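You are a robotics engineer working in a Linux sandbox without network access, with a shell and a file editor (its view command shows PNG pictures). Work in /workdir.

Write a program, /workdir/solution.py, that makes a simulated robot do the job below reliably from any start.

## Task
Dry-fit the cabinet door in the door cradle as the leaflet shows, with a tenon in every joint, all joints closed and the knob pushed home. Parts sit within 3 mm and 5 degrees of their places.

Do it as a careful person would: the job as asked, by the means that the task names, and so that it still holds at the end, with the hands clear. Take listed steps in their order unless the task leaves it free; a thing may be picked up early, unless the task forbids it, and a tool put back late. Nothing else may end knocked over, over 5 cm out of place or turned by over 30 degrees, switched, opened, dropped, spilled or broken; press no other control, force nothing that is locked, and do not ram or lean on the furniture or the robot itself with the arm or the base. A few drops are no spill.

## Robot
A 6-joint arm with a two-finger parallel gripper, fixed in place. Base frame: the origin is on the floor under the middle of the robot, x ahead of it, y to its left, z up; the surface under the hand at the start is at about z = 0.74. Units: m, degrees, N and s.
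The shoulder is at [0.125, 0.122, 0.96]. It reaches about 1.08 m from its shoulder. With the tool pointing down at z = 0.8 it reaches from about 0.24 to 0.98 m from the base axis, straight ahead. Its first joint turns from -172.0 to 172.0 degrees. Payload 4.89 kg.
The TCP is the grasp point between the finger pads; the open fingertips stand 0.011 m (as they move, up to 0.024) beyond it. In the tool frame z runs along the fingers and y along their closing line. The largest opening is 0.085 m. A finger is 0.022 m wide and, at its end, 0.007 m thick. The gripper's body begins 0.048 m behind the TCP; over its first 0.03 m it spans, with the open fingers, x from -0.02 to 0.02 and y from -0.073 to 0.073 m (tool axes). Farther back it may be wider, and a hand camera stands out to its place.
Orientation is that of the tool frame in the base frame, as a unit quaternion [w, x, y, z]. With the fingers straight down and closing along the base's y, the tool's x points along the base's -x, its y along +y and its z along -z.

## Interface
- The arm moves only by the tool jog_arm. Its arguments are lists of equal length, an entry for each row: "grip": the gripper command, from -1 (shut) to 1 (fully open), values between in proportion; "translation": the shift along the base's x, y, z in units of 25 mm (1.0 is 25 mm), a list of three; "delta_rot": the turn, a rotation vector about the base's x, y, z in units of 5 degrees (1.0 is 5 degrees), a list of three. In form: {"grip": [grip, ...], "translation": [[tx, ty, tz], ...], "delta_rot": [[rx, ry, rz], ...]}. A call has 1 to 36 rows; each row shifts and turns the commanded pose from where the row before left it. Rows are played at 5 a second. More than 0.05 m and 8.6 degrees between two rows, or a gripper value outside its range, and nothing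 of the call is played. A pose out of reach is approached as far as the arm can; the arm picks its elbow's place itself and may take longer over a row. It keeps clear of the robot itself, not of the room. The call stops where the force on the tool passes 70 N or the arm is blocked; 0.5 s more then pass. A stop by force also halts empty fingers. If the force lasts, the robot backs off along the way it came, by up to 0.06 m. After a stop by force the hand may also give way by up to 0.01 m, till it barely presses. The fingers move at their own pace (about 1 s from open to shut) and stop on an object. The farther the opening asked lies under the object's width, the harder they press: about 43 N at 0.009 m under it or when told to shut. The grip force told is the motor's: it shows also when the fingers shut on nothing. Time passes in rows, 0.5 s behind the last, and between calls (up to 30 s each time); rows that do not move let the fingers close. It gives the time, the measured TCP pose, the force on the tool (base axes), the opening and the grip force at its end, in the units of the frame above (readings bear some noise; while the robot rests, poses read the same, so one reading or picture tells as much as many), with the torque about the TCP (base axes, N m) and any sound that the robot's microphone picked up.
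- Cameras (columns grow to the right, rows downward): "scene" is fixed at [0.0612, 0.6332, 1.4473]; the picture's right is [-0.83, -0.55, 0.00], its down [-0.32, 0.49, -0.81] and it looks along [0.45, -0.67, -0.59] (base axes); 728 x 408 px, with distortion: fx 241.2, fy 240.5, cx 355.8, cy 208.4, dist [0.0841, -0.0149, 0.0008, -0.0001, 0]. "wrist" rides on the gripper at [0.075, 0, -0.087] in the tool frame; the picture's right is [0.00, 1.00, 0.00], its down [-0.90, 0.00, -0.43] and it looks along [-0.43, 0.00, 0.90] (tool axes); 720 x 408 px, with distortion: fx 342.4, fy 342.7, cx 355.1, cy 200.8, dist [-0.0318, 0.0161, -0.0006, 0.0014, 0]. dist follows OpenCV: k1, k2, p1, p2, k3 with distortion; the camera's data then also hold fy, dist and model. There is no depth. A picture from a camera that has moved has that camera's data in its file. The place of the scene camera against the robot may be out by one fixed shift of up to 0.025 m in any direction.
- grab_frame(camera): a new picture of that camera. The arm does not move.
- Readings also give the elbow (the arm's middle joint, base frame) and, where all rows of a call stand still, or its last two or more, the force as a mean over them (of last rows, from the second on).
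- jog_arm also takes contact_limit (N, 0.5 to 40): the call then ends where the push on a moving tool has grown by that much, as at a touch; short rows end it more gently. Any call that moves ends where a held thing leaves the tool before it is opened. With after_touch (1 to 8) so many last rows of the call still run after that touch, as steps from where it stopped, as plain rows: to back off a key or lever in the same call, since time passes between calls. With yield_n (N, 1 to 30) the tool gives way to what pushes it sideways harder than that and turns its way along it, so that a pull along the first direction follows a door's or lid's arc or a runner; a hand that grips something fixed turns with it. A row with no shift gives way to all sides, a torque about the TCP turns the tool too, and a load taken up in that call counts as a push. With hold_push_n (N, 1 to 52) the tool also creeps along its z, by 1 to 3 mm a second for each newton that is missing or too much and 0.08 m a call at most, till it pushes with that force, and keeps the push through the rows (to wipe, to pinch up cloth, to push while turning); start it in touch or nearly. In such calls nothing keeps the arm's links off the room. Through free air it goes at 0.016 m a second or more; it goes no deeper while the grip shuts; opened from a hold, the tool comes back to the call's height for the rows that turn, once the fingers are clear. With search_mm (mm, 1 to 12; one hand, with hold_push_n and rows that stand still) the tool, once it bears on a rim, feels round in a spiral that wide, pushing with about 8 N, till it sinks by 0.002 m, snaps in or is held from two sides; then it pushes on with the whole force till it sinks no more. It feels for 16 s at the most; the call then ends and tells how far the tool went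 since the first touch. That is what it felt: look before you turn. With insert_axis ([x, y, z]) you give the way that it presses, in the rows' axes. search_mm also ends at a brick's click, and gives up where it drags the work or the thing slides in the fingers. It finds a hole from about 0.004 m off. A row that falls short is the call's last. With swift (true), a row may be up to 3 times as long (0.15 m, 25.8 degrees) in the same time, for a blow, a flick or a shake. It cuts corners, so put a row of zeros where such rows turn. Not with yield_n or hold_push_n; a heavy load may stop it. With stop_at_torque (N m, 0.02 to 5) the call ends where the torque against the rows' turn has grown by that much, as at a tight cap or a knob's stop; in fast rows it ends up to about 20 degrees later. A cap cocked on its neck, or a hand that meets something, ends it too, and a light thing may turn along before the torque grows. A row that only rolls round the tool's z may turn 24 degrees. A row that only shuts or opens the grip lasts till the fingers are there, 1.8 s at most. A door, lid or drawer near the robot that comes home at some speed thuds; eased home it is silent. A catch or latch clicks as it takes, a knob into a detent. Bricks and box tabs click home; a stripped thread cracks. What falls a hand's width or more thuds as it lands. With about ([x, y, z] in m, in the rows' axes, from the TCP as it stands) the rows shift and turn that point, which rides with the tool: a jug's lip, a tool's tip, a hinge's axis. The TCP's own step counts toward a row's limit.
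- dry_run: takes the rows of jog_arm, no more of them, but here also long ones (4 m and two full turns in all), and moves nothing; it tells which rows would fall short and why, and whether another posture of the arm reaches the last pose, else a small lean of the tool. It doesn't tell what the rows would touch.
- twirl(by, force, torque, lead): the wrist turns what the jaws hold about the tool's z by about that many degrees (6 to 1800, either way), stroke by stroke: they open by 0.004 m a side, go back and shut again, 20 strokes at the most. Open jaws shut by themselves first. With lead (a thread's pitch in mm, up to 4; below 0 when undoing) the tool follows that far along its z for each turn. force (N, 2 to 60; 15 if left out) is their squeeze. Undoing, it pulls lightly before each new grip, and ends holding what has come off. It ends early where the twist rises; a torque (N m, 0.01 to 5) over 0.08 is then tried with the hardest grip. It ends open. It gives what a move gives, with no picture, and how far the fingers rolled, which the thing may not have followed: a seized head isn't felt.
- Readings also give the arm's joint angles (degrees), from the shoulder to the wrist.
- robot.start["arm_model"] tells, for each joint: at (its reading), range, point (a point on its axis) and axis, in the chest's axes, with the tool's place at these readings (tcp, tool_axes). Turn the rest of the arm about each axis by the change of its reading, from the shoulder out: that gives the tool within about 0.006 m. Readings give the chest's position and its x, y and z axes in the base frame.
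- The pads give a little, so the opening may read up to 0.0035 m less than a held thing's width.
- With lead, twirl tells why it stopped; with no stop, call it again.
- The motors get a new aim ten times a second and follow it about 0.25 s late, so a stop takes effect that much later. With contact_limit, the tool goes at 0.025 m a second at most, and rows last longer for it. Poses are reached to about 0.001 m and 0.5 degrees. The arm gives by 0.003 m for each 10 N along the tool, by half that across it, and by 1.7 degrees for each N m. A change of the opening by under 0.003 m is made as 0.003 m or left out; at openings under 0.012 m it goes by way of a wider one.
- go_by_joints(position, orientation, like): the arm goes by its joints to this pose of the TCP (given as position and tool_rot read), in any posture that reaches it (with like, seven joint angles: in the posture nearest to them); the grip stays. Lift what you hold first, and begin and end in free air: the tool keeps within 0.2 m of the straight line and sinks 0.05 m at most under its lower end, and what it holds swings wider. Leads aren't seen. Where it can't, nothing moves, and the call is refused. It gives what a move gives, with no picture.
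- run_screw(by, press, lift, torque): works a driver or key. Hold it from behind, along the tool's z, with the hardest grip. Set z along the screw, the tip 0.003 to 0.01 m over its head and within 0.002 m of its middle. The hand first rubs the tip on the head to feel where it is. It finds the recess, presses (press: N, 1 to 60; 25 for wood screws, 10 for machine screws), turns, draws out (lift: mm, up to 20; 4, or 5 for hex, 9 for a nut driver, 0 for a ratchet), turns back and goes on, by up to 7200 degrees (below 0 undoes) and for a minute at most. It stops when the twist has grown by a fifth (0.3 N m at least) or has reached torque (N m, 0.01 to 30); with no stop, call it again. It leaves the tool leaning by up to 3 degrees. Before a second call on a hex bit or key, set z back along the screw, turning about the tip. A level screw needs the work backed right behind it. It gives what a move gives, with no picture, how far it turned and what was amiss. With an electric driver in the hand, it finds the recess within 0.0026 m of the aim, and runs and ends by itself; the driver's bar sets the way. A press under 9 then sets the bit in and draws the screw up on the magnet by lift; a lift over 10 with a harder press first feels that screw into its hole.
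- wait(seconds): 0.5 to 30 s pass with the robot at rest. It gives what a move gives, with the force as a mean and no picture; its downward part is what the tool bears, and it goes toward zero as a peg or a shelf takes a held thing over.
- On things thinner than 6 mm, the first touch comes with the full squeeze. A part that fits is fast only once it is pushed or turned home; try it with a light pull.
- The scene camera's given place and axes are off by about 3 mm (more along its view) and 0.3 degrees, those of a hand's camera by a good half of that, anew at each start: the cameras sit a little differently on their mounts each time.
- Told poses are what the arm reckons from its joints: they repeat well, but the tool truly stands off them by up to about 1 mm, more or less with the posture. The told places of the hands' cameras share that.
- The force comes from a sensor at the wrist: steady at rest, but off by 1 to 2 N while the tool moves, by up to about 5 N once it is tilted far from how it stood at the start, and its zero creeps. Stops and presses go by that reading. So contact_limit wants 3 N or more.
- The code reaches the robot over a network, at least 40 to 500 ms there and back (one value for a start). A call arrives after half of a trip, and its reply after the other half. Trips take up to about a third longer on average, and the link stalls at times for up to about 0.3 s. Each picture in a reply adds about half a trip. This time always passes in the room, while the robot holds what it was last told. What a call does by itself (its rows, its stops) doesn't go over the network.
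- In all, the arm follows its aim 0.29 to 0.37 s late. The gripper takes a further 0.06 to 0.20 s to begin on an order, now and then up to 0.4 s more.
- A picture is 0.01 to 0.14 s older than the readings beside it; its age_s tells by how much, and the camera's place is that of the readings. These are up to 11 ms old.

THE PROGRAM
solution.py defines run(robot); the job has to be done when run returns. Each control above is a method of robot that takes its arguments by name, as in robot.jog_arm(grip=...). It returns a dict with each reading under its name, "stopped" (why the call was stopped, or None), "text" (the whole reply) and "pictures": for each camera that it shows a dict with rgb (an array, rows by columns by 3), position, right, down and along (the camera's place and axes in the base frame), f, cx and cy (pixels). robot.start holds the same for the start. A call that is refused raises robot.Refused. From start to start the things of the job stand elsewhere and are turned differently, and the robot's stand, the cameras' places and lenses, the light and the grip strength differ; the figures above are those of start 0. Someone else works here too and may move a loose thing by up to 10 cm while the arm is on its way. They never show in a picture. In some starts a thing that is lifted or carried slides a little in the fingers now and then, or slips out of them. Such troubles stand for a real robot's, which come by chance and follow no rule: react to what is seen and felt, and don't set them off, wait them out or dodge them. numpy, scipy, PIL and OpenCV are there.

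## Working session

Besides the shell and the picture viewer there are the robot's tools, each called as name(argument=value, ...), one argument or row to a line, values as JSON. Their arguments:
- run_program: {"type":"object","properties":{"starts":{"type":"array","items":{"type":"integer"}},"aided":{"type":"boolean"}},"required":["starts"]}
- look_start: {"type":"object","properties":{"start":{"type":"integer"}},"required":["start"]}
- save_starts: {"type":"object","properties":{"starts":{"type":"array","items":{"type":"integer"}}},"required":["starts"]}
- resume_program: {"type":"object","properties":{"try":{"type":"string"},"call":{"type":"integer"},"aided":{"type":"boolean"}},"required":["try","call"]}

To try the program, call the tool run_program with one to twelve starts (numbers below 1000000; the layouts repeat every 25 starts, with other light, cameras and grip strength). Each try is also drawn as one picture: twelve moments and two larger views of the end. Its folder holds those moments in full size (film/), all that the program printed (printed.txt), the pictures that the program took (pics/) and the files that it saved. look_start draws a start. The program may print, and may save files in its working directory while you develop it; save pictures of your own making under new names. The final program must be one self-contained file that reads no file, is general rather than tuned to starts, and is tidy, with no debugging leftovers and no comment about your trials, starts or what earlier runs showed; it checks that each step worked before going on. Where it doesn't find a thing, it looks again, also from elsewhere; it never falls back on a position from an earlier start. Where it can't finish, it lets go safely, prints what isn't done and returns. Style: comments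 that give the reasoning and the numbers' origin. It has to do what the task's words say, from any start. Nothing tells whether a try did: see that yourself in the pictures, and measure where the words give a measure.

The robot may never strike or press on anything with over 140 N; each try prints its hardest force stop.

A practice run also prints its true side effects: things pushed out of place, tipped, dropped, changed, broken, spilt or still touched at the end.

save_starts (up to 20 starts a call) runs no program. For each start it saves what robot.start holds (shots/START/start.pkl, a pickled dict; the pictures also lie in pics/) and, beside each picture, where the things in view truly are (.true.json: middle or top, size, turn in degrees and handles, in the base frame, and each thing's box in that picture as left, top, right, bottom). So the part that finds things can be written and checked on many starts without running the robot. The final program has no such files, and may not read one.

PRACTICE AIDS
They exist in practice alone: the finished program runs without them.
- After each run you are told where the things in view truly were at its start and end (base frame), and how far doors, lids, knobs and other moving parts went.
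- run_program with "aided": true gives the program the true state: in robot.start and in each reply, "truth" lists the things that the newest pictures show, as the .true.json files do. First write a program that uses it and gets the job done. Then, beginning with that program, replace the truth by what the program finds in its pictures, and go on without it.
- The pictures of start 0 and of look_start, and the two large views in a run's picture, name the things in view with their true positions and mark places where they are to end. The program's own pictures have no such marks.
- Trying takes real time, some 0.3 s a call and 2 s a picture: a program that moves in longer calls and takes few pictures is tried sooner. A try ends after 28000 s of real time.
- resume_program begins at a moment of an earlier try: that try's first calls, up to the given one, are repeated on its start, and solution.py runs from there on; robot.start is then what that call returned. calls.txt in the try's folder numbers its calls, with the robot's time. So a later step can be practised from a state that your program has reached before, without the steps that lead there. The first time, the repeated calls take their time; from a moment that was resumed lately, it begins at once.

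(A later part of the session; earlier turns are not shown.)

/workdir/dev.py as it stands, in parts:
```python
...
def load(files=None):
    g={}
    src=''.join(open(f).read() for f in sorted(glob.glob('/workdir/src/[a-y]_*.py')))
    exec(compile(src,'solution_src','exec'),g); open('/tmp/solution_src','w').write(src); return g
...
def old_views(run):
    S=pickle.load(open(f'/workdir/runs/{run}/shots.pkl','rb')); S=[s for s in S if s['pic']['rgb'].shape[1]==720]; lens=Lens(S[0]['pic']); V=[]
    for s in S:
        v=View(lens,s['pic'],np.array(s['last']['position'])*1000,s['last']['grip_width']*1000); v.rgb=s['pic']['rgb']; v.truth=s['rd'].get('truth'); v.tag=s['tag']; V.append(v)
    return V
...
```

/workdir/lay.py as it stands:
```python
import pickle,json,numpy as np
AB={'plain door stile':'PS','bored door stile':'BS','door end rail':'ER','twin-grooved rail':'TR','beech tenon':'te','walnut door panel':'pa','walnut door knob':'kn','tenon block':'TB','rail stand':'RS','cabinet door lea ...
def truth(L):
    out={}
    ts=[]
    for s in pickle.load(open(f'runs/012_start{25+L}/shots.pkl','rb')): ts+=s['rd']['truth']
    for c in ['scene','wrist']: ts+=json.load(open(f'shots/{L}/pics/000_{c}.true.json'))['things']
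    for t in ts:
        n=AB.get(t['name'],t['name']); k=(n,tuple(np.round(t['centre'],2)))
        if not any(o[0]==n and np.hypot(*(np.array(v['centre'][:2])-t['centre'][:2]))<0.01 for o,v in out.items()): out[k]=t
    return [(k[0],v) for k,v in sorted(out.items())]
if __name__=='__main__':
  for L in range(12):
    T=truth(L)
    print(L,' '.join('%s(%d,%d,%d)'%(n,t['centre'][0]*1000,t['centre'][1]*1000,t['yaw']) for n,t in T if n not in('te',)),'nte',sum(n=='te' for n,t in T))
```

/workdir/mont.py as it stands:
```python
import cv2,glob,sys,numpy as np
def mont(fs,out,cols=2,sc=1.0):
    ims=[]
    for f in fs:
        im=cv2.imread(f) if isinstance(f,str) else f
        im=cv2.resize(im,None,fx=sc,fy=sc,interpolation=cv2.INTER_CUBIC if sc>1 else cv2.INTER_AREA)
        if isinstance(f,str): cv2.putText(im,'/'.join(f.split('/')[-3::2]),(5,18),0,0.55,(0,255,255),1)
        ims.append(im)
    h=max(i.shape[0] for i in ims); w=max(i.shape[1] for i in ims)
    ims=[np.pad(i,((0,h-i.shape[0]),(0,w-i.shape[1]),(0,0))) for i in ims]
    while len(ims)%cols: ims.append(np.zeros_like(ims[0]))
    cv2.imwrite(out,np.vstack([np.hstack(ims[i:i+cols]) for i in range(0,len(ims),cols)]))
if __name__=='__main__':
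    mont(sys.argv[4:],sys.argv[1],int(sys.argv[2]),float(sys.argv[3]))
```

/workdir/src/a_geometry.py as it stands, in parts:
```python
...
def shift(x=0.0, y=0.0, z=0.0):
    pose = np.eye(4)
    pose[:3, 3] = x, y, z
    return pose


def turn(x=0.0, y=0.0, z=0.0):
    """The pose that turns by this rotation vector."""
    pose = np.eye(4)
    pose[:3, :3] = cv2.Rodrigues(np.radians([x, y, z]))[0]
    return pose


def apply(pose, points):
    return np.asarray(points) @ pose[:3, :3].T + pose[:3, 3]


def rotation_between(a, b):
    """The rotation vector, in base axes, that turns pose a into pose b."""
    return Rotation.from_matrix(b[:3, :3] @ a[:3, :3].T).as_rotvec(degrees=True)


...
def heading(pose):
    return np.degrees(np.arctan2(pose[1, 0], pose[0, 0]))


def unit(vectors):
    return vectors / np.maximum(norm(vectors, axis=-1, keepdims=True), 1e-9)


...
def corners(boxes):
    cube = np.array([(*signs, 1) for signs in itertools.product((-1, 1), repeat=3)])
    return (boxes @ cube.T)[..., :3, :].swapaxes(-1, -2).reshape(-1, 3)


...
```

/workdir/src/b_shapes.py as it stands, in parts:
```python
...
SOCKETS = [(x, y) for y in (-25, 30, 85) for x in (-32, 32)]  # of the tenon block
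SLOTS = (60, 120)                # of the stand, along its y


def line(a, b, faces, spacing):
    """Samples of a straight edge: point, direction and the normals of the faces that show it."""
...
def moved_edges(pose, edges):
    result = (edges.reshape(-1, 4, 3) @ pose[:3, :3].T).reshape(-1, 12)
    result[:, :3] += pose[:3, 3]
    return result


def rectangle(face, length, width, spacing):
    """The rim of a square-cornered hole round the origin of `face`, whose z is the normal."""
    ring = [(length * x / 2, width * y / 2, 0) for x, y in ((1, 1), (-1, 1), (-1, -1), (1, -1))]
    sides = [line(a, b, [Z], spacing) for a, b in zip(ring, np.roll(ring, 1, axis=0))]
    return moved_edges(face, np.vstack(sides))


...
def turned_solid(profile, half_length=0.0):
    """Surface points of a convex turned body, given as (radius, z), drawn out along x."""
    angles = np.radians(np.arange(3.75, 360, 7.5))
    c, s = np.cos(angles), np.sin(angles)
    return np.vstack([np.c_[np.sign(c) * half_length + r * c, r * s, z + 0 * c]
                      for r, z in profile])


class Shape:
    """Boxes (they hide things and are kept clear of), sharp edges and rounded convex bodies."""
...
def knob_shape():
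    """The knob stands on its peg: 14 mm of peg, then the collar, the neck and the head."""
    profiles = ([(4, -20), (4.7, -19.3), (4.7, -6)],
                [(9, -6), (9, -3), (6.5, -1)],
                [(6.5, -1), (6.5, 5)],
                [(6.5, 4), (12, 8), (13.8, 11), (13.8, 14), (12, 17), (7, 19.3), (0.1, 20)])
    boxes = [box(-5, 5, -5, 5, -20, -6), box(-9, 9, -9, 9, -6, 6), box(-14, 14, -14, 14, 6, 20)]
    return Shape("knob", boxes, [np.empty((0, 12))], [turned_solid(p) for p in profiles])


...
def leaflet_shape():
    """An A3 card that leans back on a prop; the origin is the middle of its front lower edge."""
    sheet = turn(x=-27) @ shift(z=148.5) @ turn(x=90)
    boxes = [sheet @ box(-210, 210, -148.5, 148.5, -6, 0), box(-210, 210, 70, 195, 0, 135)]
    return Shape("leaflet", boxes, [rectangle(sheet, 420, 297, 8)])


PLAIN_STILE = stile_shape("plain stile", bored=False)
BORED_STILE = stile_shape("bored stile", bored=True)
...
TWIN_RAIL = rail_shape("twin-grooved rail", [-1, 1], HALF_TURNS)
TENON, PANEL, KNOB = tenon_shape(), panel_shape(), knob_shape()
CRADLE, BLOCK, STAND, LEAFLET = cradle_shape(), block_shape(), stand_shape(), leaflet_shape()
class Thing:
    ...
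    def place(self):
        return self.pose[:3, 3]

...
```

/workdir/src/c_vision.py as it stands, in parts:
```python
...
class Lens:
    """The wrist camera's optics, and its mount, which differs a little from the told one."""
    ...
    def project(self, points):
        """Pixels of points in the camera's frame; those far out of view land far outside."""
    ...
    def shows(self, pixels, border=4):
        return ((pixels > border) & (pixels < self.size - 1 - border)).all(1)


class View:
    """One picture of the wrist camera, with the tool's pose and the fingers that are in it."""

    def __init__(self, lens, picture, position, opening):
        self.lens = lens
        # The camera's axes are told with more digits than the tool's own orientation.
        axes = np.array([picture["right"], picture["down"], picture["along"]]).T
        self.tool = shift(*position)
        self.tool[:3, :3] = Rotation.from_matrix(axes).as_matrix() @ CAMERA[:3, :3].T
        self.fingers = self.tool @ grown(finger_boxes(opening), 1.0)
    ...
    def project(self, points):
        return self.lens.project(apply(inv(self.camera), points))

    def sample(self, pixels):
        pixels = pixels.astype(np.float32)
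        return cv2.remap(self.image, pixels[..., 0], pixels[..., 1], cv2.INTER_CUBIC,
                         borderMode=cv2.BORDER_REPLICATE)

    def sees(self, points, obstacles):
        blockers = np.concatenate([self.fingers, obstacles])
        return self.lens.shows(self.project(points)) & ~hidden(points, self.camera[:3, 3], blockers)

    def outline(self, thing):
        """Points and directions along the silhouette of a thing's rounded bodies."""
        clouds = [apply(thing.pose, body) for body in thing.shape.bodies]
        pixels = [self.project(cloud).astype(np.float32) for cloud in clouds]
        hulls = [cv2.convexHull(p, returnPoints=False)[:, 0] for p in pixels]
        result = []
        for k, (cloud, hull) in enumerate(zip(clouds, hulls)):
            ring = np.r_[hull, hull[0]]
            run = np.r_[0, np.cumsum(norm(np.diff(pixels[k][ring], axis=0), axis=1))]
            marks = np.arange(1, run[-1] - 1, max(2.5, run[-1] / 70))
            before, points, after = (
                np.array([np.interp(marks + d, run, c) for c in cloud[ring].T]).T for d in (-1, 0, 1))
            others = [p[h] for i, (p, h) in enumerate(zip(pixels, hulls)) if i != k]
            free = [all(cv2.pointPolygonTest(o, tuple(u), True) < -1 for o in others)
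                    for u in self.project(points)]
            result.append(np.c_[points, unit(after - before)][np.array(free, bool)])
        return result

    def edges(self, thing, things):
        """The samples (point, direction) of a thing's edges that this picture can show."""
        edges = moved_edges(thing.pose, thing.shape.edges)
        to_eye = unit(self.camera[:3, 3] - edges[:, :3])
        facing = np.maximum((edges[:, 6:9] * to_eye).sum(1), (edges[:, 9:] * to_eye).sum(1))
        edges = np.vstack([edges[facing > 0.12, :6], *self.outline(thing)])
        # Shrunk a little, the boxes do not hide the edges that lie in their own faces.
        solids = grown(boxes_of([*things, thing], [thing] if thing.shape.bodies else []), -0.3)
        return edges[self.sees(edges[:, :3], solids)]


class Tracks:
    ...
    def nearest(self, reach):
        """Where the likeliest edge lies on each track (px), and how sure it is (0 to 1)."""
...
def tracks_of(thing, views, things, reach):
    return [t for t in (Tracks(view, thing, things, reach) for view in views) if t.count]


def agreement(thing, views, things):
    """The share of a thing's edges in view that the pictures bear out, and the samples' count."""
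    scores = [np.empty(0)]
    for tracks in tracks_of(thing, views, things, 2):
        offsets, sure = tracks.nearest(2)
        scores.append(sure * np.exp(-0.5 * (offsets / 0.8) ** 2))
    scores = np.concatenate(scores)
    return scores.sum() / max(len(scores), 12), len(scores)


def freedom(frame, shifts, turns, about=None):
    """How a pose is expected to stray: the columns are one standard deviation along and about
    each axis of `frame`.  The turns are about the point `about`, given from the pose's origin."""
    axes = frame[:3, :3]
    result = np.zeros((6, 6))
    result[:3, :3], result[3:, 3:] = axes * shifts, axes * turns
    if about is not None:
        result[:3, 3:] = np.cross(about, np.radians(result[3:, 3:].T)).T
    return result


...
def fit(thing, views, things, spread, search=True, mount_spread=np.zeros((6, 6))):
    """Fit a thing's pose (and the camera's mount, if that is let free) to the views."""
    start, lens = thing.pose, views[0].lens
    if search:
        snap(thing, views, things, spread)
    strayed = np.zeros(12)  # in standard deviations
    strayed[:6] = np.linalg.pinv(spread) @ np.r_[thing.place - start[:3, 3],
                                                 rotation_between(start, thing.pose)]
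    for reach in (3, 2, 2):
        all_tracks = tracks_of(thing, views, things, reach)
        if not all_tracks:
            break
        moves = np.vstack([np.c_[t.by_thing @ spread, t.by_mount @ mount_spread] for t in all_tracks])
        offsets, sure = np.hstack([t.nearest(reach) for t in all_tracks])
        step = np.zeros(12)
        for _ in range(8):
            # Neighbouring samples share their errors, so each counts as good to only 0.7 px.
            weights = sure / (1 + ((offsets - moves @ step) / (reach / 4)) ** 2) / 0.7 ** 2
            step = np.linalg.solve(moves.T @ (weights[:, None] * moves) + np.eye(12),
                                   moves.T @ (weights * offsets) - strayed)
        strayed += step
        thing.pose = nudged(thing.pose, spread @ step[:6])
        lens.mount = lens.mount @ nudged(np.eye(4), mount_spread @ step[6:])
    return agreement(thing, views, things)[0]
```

View /workdir/pics/m2.png

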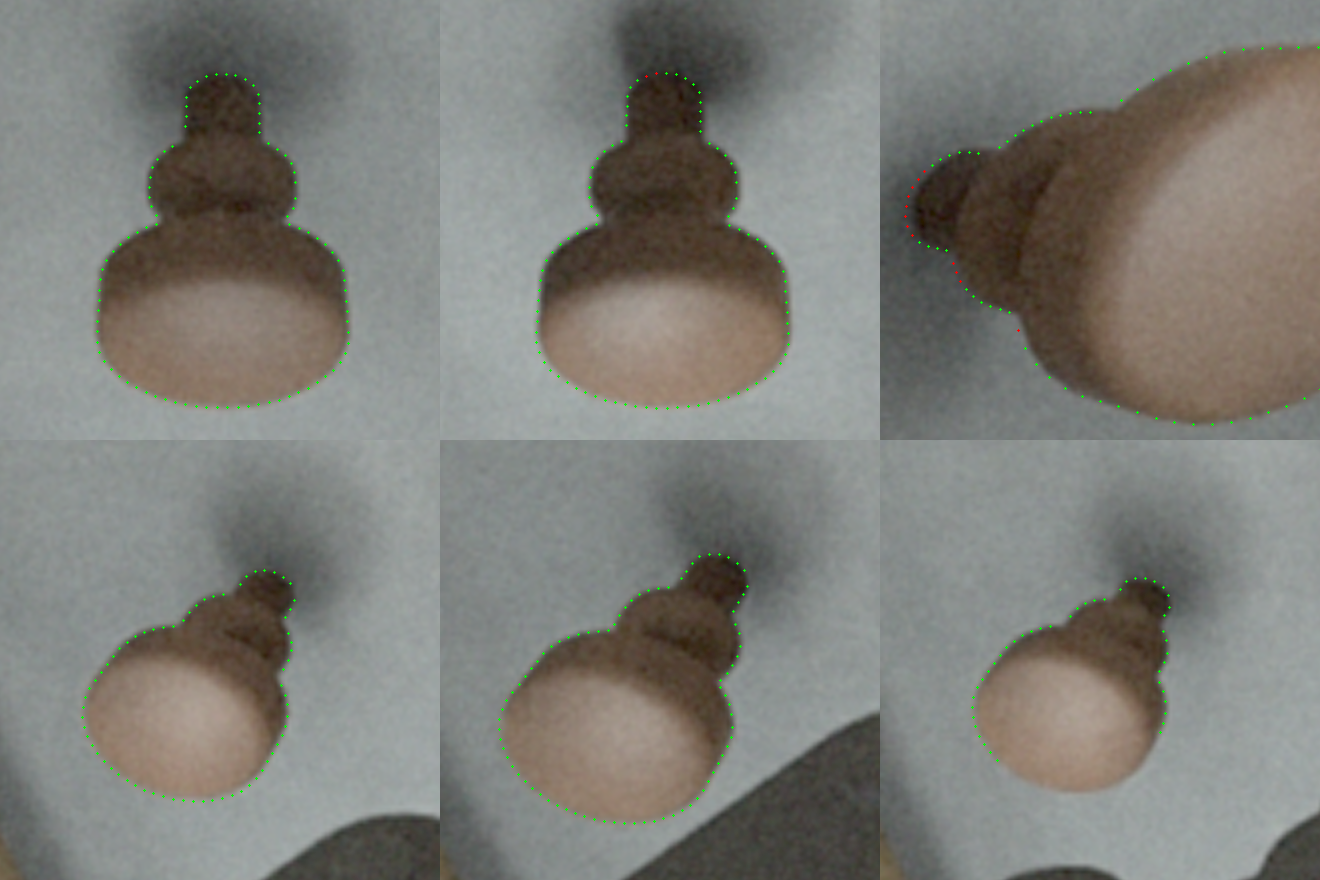

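```bash
cd /workdir && python3 - <<'E'
s=open('src/b_shapes.py').read()
a=s.index('    profiles = (['); b=s.index('    boxes = [box(-5, 5')
s=s[:a]+'''    profiles = ([(3.9, -20), (4.55, -19.3), (4.55, -6)],
                [(8.7, -6.2), (8.7, -3.6), (6.4, -1)],
                [(6.4, -1), (6.4, 5)],
                [(6.4, 4), (11.4, 7.1), (13.8, 9.1), (13.8, 16.6), (7, 19.5), (0.1, 20)])
'''+s[b:]
open('src/b_shapes.py','w').write(s)
s=open('src/c_vision.py').read()
a=s.index('    def outline(self, thing):'); b=s.index('    def edges(self, thing, things):')
s=s[:a]+s[b:]
s=s.replace("*self.outline(thing)])","*outline(thing, self.project)])")
s=s.replace('''class View:
''','''def outline(thing, project):
    """Samples (point, direction) along the silhouette of a thing's rounded bodies."""
    clouds = [apply(thing.pose, body) for body in thing.shape.bodies]
    pixels = [project(cloud).astype(np.float32) for cloud in clouds]
    hulls = [cv2.convexHull(p, returnPoints=False)[:, 0] for p in pixels]
    result = []
    for k, (cloud, hull) in enumerate(zip(clouds, hulls)):
        ring = np.r_[hull, hull[0]]
        run = np.r_[0, np.cumsum(norm(np.diff(pixels[k][ring], axis=0), axis=1))]
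        marks = np.arange(1, run[-1] - 1, max(2.5, run[-1] / 70))
        before, points, after = (
            np.array([np.interp(marks + d, run, c) for c in cloud[ring].T]).T for d in (-1, 0, 1))
        others = [p[h] for i, (p, h) in enumerate(zip(pixels, hulls)) if i != k]
        free = [all(cv2.pointPolygonTest(other, tuple(pixel), True) < -1 for other in others)
                for pixel in project(points)]
        result.append(np.c_[points, unit(after - before)][np.array(free, bool)])
    return result


class View:
''')
open('src/c_vision.py','w').write(s)
E
cat > src/d_search.py <<'E'
# ---------------------------------------------------------------------------------------------
# Finding: where on the bench a shape's top outline shows in several pictures at once
# ---------------------------------------------------------------------------------------------

CELL = 2.0
BENCH_X = np.arange(340.0, 1140.0, CELL)
BENCH_Y = np.arange(-740.0, 540.0, CELL)
UPRIGHT = np.eye(4)


def resting(shape, attitude, floor=TABLE):
    """The pose of a shape that rests in this attitude over the base frame's origin."""
    return shift(z=floor - corners(attitude @ shape.boxes)[:, 2].min()) @ attitude


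def on_level(shifts, heading_spread):
    """The spread of a thing that rests on a level top; heights are told to better than 1 mm."""
    return freedom(UPRIGHT, (shifts, shifts, 0.5), (0.08, 0.08, heading_spread))


class Survey:
    """A set of views in which things are searched for."""

    def __init__(self, views):
        self.views = views
        self.spectra = {}

    def spectrum(self, height):
        """The views' edges laid onto the level plane at this height, as a Fourier transform.

        An edge is a complex number of twice its angle.  Edges that truly lie at this height fall
        on the same cell from every view and add up; all others smear out.
        """
        if height not in self.spectra:
            grid = np.stack(np.meshgrid(BENCH_X, BENCH_Y, [height], indexing="ij"), -1)[:, :, 0]
            total, count = np.zeros(grid.shape[:2], np.complex64), np.zeros(grid.shape[:2])
            for view in self.views:
                pixels = view.project(grid.reshape(-1, 3)).reshape(*grid.shape[:2], 2)
                plan = cv2.GaussianBlur(view.sample(pixels), (0, 0), 0.7)
                slope = np.gradient(plan, axis=0) + 1j * np.gradient(plan, axis=1)
                field = (slope ** 2).sum(2) / view.grain ** 2
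                shown = cv2.remap(view.unmasked(), pixels.astype(np.float32), None, cv2.INTER_NEAREST)
                total += shown * field / (abs(field) + 16)
                count += shown
            self.spectra[height] = fft.fft2((total / np.maximum(count, 1.5)).astype(np.complex64))
        return self.spectra[height]

    def candidates(self, shape, rest, number):
        """The poses, best first, at which the shape's level outline matches the laid-out edges."""
        edges = moved_edges(rest, shape.edges)[:, :6]
        if shape.bodies:
            edges = np.vstack(outline(Thing(shape, rest), lambda points: points[:, :2]))
        elif shape is LEAFLET:  # its upper edge is out of the views
            edges = edges[edges[:, 2] < TABLE + 1]
        else:
            edges = edges[edges[:, 2] > edges[:, 2].max() - 0.1]
        spectrum = self.spectrum(round(edges[:, 2].mean()))
        points, normals = edges[:, :2] @ (1, 1j), edges[:, 3:5] @ (1j, -1)
        best = np.full(spectrum.shape, -1.0)
        headings = np.zeros(spectrum.shape)
        # From one heading to the next the outline's far end moves by two cells.
        for angle in np.arange(0, np.pi, 2 * CELL / abs(points).max()):
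            cells = points * np.exp(1j * angle) / CELL
            pattern = np.zeros(spectrum.shape, np.complex64)
            np.add.at(pattern, (np.rint(cells.real).astype(int), np.rint(cells.imag).astype(int)),
                      (normals * np.exp(1j * angle)) ** 2)
            match = fft.ifft2(spectrum * fft.fft2(pattern).conj()).real / len(points)
            headings[match > best] = np.degrees(angle)
            best = np.maximum(best, match)
        i, j = np.nonzero(best == cv2.dilate(best, np.ones((9, 9))))
        return [(best[i[k], j[k]], shift(BENCH_X[i[k]], BENCH_Y[j[k]]) @ turn(z=headings[i[k], j[k]]) @ rest)
                for k in np.argsort(-best[i, j])[:number]]


E
python3 - <<'E'
s=open('/workdir/src/c_vision.py').read()
s=s.replace('''    def sees(self, points, obstacles):''','''    def unmasked(self):
        """1 where the picture shows the room, 0 where it shows the fingers."""
        mask = np.ones(self.image.shape[:2], np.uint8)
        for finger in self.fingers:
            cv2.fillConvexPoly(mask, cv2.convexHull(self.project(corners(finger)).astype(np.int32)), 0)
        return cv2.erode(mask, np.ones((9, 9)), borderValue=0)

    def sees(self, points, obstacles):''')
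open('/workdir/src/c_vision.py','w').write(s)
E
cat > t3.py <<'E'
from dev import *
from lay import truth
for L in map(int,sys.argv[1:]):
    V=old_views(f'012_start{25+L}'); S=Survey(V); T=truth(L); t0=time.time()
    print('== layout',L,'grain',np.round([v.grain for v in V[:3]],1))
    for shape,rest,n,names in ((CRADLE,shift(z=TABLE),3,()),(LEAFLET,shift(z=TABLE),5,('LF',)),(BLOCK,None,3,('TB',)),(STAND,None,3,('RS',)),(PLAIN_STILE,None,4,('PS','BS')),(BORED_STILE,None,4,('PS','BS')),(TWIN_RAIL,None,6,('ER','TR')),(KNOB,None,4,('kn',))):
        rest=resting(shape,UPRIGHT) if rest is None else rest; o=[]
        for sc,p in S.candidates(shape,rest,n):
            t=Thing(shape,p); a=fit(t,V,[t],on_level(2,1 if shape.half.max()>60 else 4))
            d=[(np.hypot(*(np.array(q['centre'][:2])*1000-t.place[:2])),nm) for nm,q in T if nm in names]
            o.append('%.2f/%.2f%s'%(sc,a,'*%s%d'%(min(d)[1],min(d)[0]) if d and min(d)[0]<(130 if shape is LEAFLET else 6) else ''))
        print('  ',shape.name[:8],' '.join(o))
    print(round(time.time()-t0))
E
python3 t3.py 0 3 7 10
```

```text
== layout 0 grain [1. 1. 1.]
   cradle 0.66/0.67 0.36/0.29 0.32/0.33
   leaflet 0.98/0.45 0.98/0.43 0.96/0.43 0.96/0.42 0.95/0.45
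   tenon bl 0.78/0.71*TB3 0.70/0.66 0.61/0.62
   stand 0.60/0.65*RS2 0.53/0.61 0.52/0.61
   plain st 0.84/0.65*PS3 0.64/0.54 0.62/0.55 0.56/0.41*BS2
   bored st 0.95/0.64*BS2 0.93/0.67*PS3 0.79/0.57 0.78/0.57
   twin-gro 0.74/0.66*ER2 0.72/0.73*ER2 0.48/0.81*TR1 0.45/0.25 0.43/0.27 0.41/0.22
   knob 0.67/0.61*kn2 0.45/0.39 0.44/0.39 0.43/0.34
7
== layout 3 grain [1.8 1.8 1.8]
   cradle 0.63/0.71 0.45/0.42 0.31/0.36
   leaflet 0.88/0.48 0.88/0.45 0.88/0.47 0.87/0.47 0.87/0.41
   tenon bl 0.75/0.78*TB2 0.63/0.61 0.62/0.76
   stand 0.52/0.72*RS1 0.51/0.63 0.49/0.58
   plain st 0.88/0.79*PS0 0.65/0.64 0.64/0.64 0.54/0.58
   bored st 0.95/0.75*BS1 0.93/0.78*PS0 0.79/0.66 0.66/0.42
   twin-gro 0.72/0.71*ER1 0.62/0.58*ER1 0.55/0.50*TR1 0.38/0.21 0.38/0.22 0.37/0.22
   knob 0.54/0.72*kn1 0.43/0.35 0.43/0.35 0.40/0.41
7
== layout 7 grain [1.6 1.6 1.6]
   cradle 0.53/0.72 0.33/0.38 0.28/0.26
   leaflet 0.97/0.42*LF95 0.90/0.61 0.86/0.64 0.83/0.61 0.81/0.55
   tenon bl 0.73/0.72*TB0 0.64/0.67 0.57/0.62
   stand 0.55/0.65*RS0 0.50/0.64 0.49/0.61
   plain st 0.87/0.74*PS0 0.66/0.62 0.64/0.63 0.51/0.46*BS0
   bored st 0.94/0.75*BS0 0.93/0.72*PS0 0.58/0.41 0.50/0.39
   twin-gro 0.65/0.67*ER0 0.60/0.57*ER0 0.48/0.68*TR2 0.41/0.31 0.37/0.42 0.37/0.33
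   knob 0.44/0.37 0.44/0.45 0.42/0.44 0.39/0.29
6
== layout 10 grain [1.5 1.5 1.5]
   cradle 0.59/0.66 0.40/0.35 0.34/0.29
   leaflet 0.90/0.00*LF91 0.89/0.52 0.89/0.53 0.89/0.48 0.89/0.48
   tenon bl 0.74/0.75*TB1 0.66/0.70 0.64/0.63
   stand 0.55/0.67*RS0 0.50/0.67 0.49/0.62
   plain st 0.85/0.64*PS1 0.62/0.53 0.61/0.53 0.54/0.36*BS0
   bored st 0.93/0.56*BS0 0.92/0.63*PS1 0.78/0.54 0.63/0.29
   twin-gro 0.63/0.49*ER1 0.55/0.56*ER1 0.37/0.34 0.36/0.33 0.34/0.29 0.33/0.26
   knob 0.47/0.47*kn1 0.44/0.35 0.41/0.33 0.40/0.31
6
```

```bash
cd /workdir && python3 - <<'E'
s=open('src/d_search.py').read()
s=s.replace('''        elif shape is LEAFLET:  # its upper edge is out of the views
            edges = edges[edges[:, 2] < TABLE + 1]
''','')
a=s.index('        return [(best[i[k]')
s=s[:a]+'''        order = np.argsort(-best[i, j])[:number]
        return [(best[i, j], shift(BENCH_X[i], BENCH_Y[j]) @ turn(z=headings[i, j]) @ rest)
                for i, j in zip(i[order], j[order])]

    def leaflet(self):
        """The leaflet is found as the sheet that is white inside its edges and not outside."""
        u, v = np.meshgrid(np.linspace(-225, 225, 16), np.linspace(-163.5, 163.5, 12))
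        inside = ((abs(u) < 210) & (abs(v) < 148.5)).ravel()
        marks = apply(SHEET, np.c_[u.ravel(), v.ravel(), 0 * u.ravel()])
        # Most of the bench is bare grey table; paper has 1.5 to 1.9 times its least channel.
        bench = np.stack(np.meshgrid(np.arange(600, 850, 20), np.arange(-500, 400, 20), TABLE), -1)
        greys = [view.sample(pixels[None, view.lens.shows(pixels)])[0].min(1)
                 for view in self.views for pixels in [view.project(bench.reshape(-1, 3))]
                 if view.lens.shows(pixels).any()]
        grey = np.percentile(np.concatenate(greys), 70)
        whites = [np.where(view.unmasked(), view.image.min(2) > 1.25 * grey, 0) for view in self.views]

        def match(trials):
            flat = (marks[:, :2] @ (1, 1j)) * np.exp(1j * np.radians(trials[:, 2:]))
            points = np.stack([flat.real + trials[:, :1], flat.imag + trials[:, 1:2],
                               0 * flat.real + marks[:, 2] + TABLE], -1).reshape(-1, 3)
            white = 0
            for view, mask in zip(self.views, whites):
                pixels = view.project(points).astype(np.float32).reshape(len(trials), -1, 2)
                white = white + cv2.remap(mask.astype(np.float32), pixels, None, cv2.INTER_LINEAR)
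            return white[:, inside].sum(1) - 3 * white[:, ~inside].sum(1)

        random = np.random.default_rng(0)
        trials = random.uniform((750, -450, -115), (1150, 300, -65), (1500, 3))
        for scatter in (25, 12, 6, 3):
            best = trials[np.argsort(-match(trials))[:10]]
            steps = random.normal(size=(400, 3)) * (scatter, scatter, scatter / 5)
            trials = np.vstack([best, np.repeat(best, 40, axis=0) + steps])
        x, y, angle = trials[match(trials).argmax()]
        return Thing(LEAFLET, shift(x, y, TABLE) @ turn(z=angle))


'''
open('src/d_search.py','w').write(s)
s=open('src/b_shapes.py').read()
s=s.replace('''    sheet = turn(x=-27) @ shift(z=148.5) @ turn(x=90)
    boxes = [sheet @ box(-210, 210, -148.5, 148.5, -6, 0), box(-210, 210, 70, 195, 0, 135)]
    return Shape("leaflet", boxes, [rectangle(sheet, 420, 297, 8)])''','''    boxes = [SHEET @ box(-215, 215, -148.5, 153, -8, 2), box(-210, 210, 75, 195, 0, 135)]
    return Shape("leaflet", boxes, [NO_EDGES])''')
s=s.replace('[np.empty((0, 12))]','[NO_EDGES]')
s=s.replace('''SLOTS = (60, 120)                # of the stand, along its y
''','''SLOTS = (60, 120)                # of the stand, along its y
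SHEET = turn(x=-27) @ shift(z=148.5) @ turn(x=90)  # the leaflet's face
NO_EDGES = np.empty((0, 12))
''')
s=s.replace('''[turned_solid(p) for p in profiles])''','''[turned_solid(p) for p in profiles],
                 [turn(z=angle) for angle in range(30, 360, 30)])''')
open('src/b_shapes.py','w').write(s)
s=open('src/c_vision.py').read()
a=s.index('def agreement('); b=s.index('def freedom(')
s=s[:a]+'''def support(thing, views, things):
    """For each edge sample in view: how well the picture bears it out (0 to 1), and the
    direction in which it pins the thing down."""
    rows = [np.empty((0, 4))]
    for tracks in tracks_of(thing, views, things, 2):
        offsets, sure = tracks.nearest(2)
        rows.append(np.c_[sure * np.exp(-0.5 * (offsets / 0.8) ** 2), unit(tracks.by_thing[:, :3])])
    rows = np.vstack(rows)
    return rows[:, 0], rows[:, 1:]


def agreement(thing, views, things):
    """The share of a thing's edges in view that the pictures bear out."""
    scores, _ = support(thing, views, things)
    return scores.sum() / max(len(scores), 12)


def weakest_agreement(thing, views, things):
    """The same for the level direction that is borne out least: a model that has slid along
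    some long edge still agrees well on the whole, but not here."""
    scores, directions = support(thing, views, things)
    level = directions[:, :2]
    shares = np.linalg.solve(level.T @ level + np.eye(2), level.T @ (scores[:, None] * level))
    return np.linalg.eigvals(shares).real.min()


def evidence(thing, views, things):
    """A sum for telling like shapes apart: edges that show add to it, missing ones take away."""
    return (support(thing, views, things)[0] - 0.35).sum()


'''+s[b:]
s=s.replace("    return agreement(thing, views, things)[0]","    return agreement(thing, views, things)")
open('src/c_vision.py','w').write(s)
E
cat > src/e_arm.py <<'E'
# ---------------------------------------------------------------------------------------------
# The arm: its reach, its paths and the calls that move it
# ---------------------------------------------------------------------------------------------

# From robot.start["arm_model"].
SHOULDER = np.array([60.0, 0.0, 960.0])
UPPER_ARM, FOREARM, WRIST_OFFSET, WRIST_LINK, WRIST_TO_TCP = 425.0, 392.0, 134.0, 100.0, 242.0
FULL_STRETCH = UPPER_ARM + FOREARM - 4
WIDEST = 85.0


class Posture:
    """How the arm stands for a pose of the tool, with the elbow up as it is at the start."""

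    def __init__(self, tool):
        pointing = tool[:3, 2]
        self.wrist = tool[:3, 3] - WRIST_TO_TCP * pointing
        x, y, _ = self.wrist - SHOULDER
        swing = np.arctan2(y, x) - np.arcsin(WRIST_OFFSET / max(np.hypot(x, y), WRIST_OFFSET))
        self.across = np.array([-np.sin(swing), np.cos(swing), 0])
        self.link = unit(np.cross(pointing, self.across))
        self.forearm_end = self.wrist - WRIST_LINK * self.link - WRIST_OFFSET * self.across
        self.stretch = norm(self.forearm_end - SHOULDER)
        self.roll = np.degrees(np.arctan2(self.link @ tool[:3, 1], -self.link @ tool[:3, 0]))

        out = np.cross(self.across, Z)
        chord = unit(self.forearm_end - SHOULDER)
        along = min(UPPER_ARM, (self.stretch + (UPPER_ARM ** 2 - FOREARM ** 2) / self.stretch) / 2)
        self.elbow = (SHOULDER + along * chord
                      + np.sqrt(UPPER_ARM ** 2 - along ** 2) * np.cross(chord, self.across))
        forearm = self.forearm_end - self.elbow
        bend = np.degrees(np.arctan2(forearm @ out, forearm[2]) % (2 * np.pi)
                          - np.arctan2(self.link @ out, self.link[2])) + 90
        # The joints' ranges with some room to spare; near the last limit two axes fall in line.
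        self.possible = (250 < self.stretch < FULL_STRETCH and abs(self.roll) < 168
                         and 0 < bend % 360 < 245 and abs(pointing @ self.across) < 0.88)

    def boxes(self):
        """The forearm and the three wrist housings, all about 85 mm thick."""
        knuckle = self.forearm_end + WRIST_OFFSET * self.across
        pointing = np.cross(self.across, self.link)
        return np.array([rod(self.elbow, self.forearm_end, self.across, 50, 45, 40),
                         rod(self.forearm_end, knuckle, self.link, 42, 42, 55),
                         rod(knuckle, self.wrist, pointing, 48, 48, 50)])


def within_reach(tool):
    """The pose drawn in towards the base as far as the arm's length demands."""
    while (excess := Posture(tool).stretch - FULL_STRETCH) > 0:
        inward = unit((SHOULDER - tool[:3, 3]) * (1, 1, 0))
        tool = shift(*inward * (excess + 0.5)) @ tool
    return tool


def sweep(start, goal):
    """Poses, a row apart, from start to goal; the last joint turns straight to its new angle,
    so it stays in its range even where that is the long way round."""
    rolls = Posture(start).roll, Posture(goal).roll
    angle = max(norm(rotation_between(start, goal)), abs(rolls[1] - rolls[0]))
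    rows = int(max(norm(goal[:3, 3] - start[:3, 3]) / 32, angle / 5.5)) + 1
    poses = []
    for share in np.arange(1, rows) / rows:
        blend = start + share * (goal - start)
        pointing = unit(blend[:3, 2])
        side = unit(np.cross(pointing, (1, 0.5, 0.6)))
        pose = shift(*blend[:3, 3])
        pose[:3, :3] = np.c_[side, np.cross(pointing, side), pointing]
        pose = within_reach(pose)
        poses.append(pose @ turn(z=rolls[0] + share * (rolls[1] - rolls[0]) - Posture(pose).roll))
    return poses + [goal]


class Slipped(Failed):
    """The held part has left the fingers."""


class Arm:
    """The robot's controls, in mm and degrees."""

    def __init__(self, robot):
        self.robot = robot
        self.reading = robot.start
        self.lens = Lens(robot.start["pictures"]["wrist"])
        self.asked = WIDEST  # the opening last asked for
        self.holding = None  # the opening at which the fingers stopped on a part

    @property
    def tool(self):
        w, x, y, z = self.reading["tool_rot"]
        pose = shift(*1000 * np.array(self.reading["position"]))
        pose[:3, :3] = Rotation.from_quat([x, y, z, w]).as_matrix()
        return pose

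    @property
    def opening(self):
        return 1000 * self.reading["grip_width"]

    @property
    def wrench(self):
        """Force (N) and torque (N m) on the tool; the force as a mean after still rows."""
        force = self.reading.get("mean force", self.reading["wrist_force"])
        return np.r_[force, self.reading["ft_torque"]]

    def play(self, steps, **options):
        """Play rows of (shift, turn); tell whether all of them were played."""
        steps = np.array(steps, float)
        for rows in np.array_split(steps, len(steps) // 37 + 1):
            self.reading = self.robot.jog_arm(
                grip=[2 * self.asked / WIDEST - 1] * len(rows), translation=(rows[:, :3] / 25).tolist(),
                delta_rot=(rows[:, 3:] / 5).tolist(), **options)
            if self.holding is not None and self.opening < self.holding - 3.5:
                self.holding = None
                raise Slipped("the part left the fingers")
            if self.reading["stopped"] or "out of reach" in self.reading["text"]:
                return False
        return True

    def follow(self, poses, **options):
        steps = [np.r_[b[:3, 3] - a[:3, 3], rotation_between(a, b)]
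                 for a, b in zip([self.tool, *poses], poses)]
        return self.play(steps, **options)

    def move_by(self, offset, pace=20.0, rest=0, **options):
        """Shift the tool in rows of at most `pace` mm, then stand still for `rest` rows."""
        rows = int(norm(offset) / pace) + 1
        return self.play([np.r_[offset, 0, 0, 0] / rows] * rows + [np.zeros(6)] * rest, **options)

    def grip(self, opening):
        """Open or shut the fingers, and wait till they stand."""
        if opening > 0:
            self.holding = None
        self.asked = opening
        for _ in range(4):
            before = self.opening
            self.play([np.zeros(6)])
            if abs(self.opening - opening) < 2 or abs(self.opening - before) < 0.3:
                break

    def look(self):
        self.play([np.zeros(6)])  # the arm comes to rest, and the reading is as new as the picture
        picture = self.robot.grab_frame(camera="wrist")["pictures"]["wrist"]
        return View(self.lens, picture, self.tool[:3, 3], self.opening)


E
cat > t4.py <<'E'
from dev import *
from lay import truth
for L in range(12):
    V=old_views(f'012_start{25+L}'); S=Survey(V); T=truth(L); t0=time.time()
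    l=S.leaflet(); print(L,np.round(apply(l.pose,[0,96.5,0])),round(heading(l.pose)),[(q['centre'],q['yaw']) for n,q in T if n=='LF'],round(time.time()-t0,1))
import pickle
for s in pickle.load(open('runs/010_start0/shots.pkl','rb'))[:3]+pickle.load(open('runs/012_start27/shots.pkl','rb'))[-3:]:
    r=s['last']; w,x,y,z=r['tool_rot']; p=shift(*1000*np.array(r['position'])); p[:3,:3]=Rotation.from_quat([x,y,z,w]).as_matrix(); P=Posture(p)
    print(r['joint angles'],round(P.roll,1),P.elbow,r['elbow'],P.possible)
E
python3 t4.py
```

```text
0 [994. -80. 740.] -94 [([1.001, -0.072, 0.873], -94.0)] 0.4
1 [ 955. -239.  740.] -91 [([0.956, -0.246, 0.873], -89.0)] 0.3
2 [1126.  -49.  740.] -88 [([1.131, -0.034, 0.873], -87.0)] 0.3
3 [1102.   56.  740.] -95 [] 0.3
4 [ 962. -131.  740.] -82 [([1.065, -0.118, 0.873], -89.0)] 0.3
5 [1135. -131.  740.] -94 [] 0.3
6 [1060.  -30.  740.] -89 [([1.07, -0.024, 0.873], -88.0)] 0.3
7 [ 952. -136.  740.] -90 [([0.951, -0.127, 0.873], -91.0)] 0.3
8 [1063. -140.  740.] -82 [([1.068, -0.18, 0.873], -83.0)] 0.3
9 [970. -25. 740.] -89 [([0.974, -0.033, 0.873], -88.0)] 0.3
10 [1033. -155.  740.] -96 [([1.041, -0.166, 0.873], -96.0)] 0.3
11 [1087.   18.  740.] -91 [([1.095, 0.023, 0.873], -90.0)] 0.3
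[-24.5, 39.0, 0.0, 85.4, 96.7, 102.1, -21.4] -21.4 [ 303.24 -111.07 1290.34] [0.3061, -0.1051, 1.2901] True
[-25.0, 29.3, 0.0, 79.4, 81.0, 102.2, -21.8] -21.7 [ 248.57  -87.89 1330.6 ] [0.2509, -0.081, 1.3311] True
[-34.7, 23.7, 0.0, 135.7, 214.5, 60.8, -18.8] -18.6 [ 200.89  -97.36 1348.97] [0.204, -0.0909, 1.3489] True
[-39.5, 40.6, 0.0, 39.5, 73.7, 95.0, -39.3] -39.3 [ 273.55 -175.87 1282.63] [0.2781, -0.1699, 1.2828] True
[-14.5, 25.8, 0.0, 77.0, 106.6, 104.6, -105.1] -105.2 [ 238.92  -46.28 1342.72] [0.24, -0.0399, 1.3428] True
[-24.6, 28.0, 0.0, 70.9, 92.5, 76.3, 64.4] 64.5 [ 241.23  -82.78 1335.4 ] [0.2439, -0.077, 1.335] True
```

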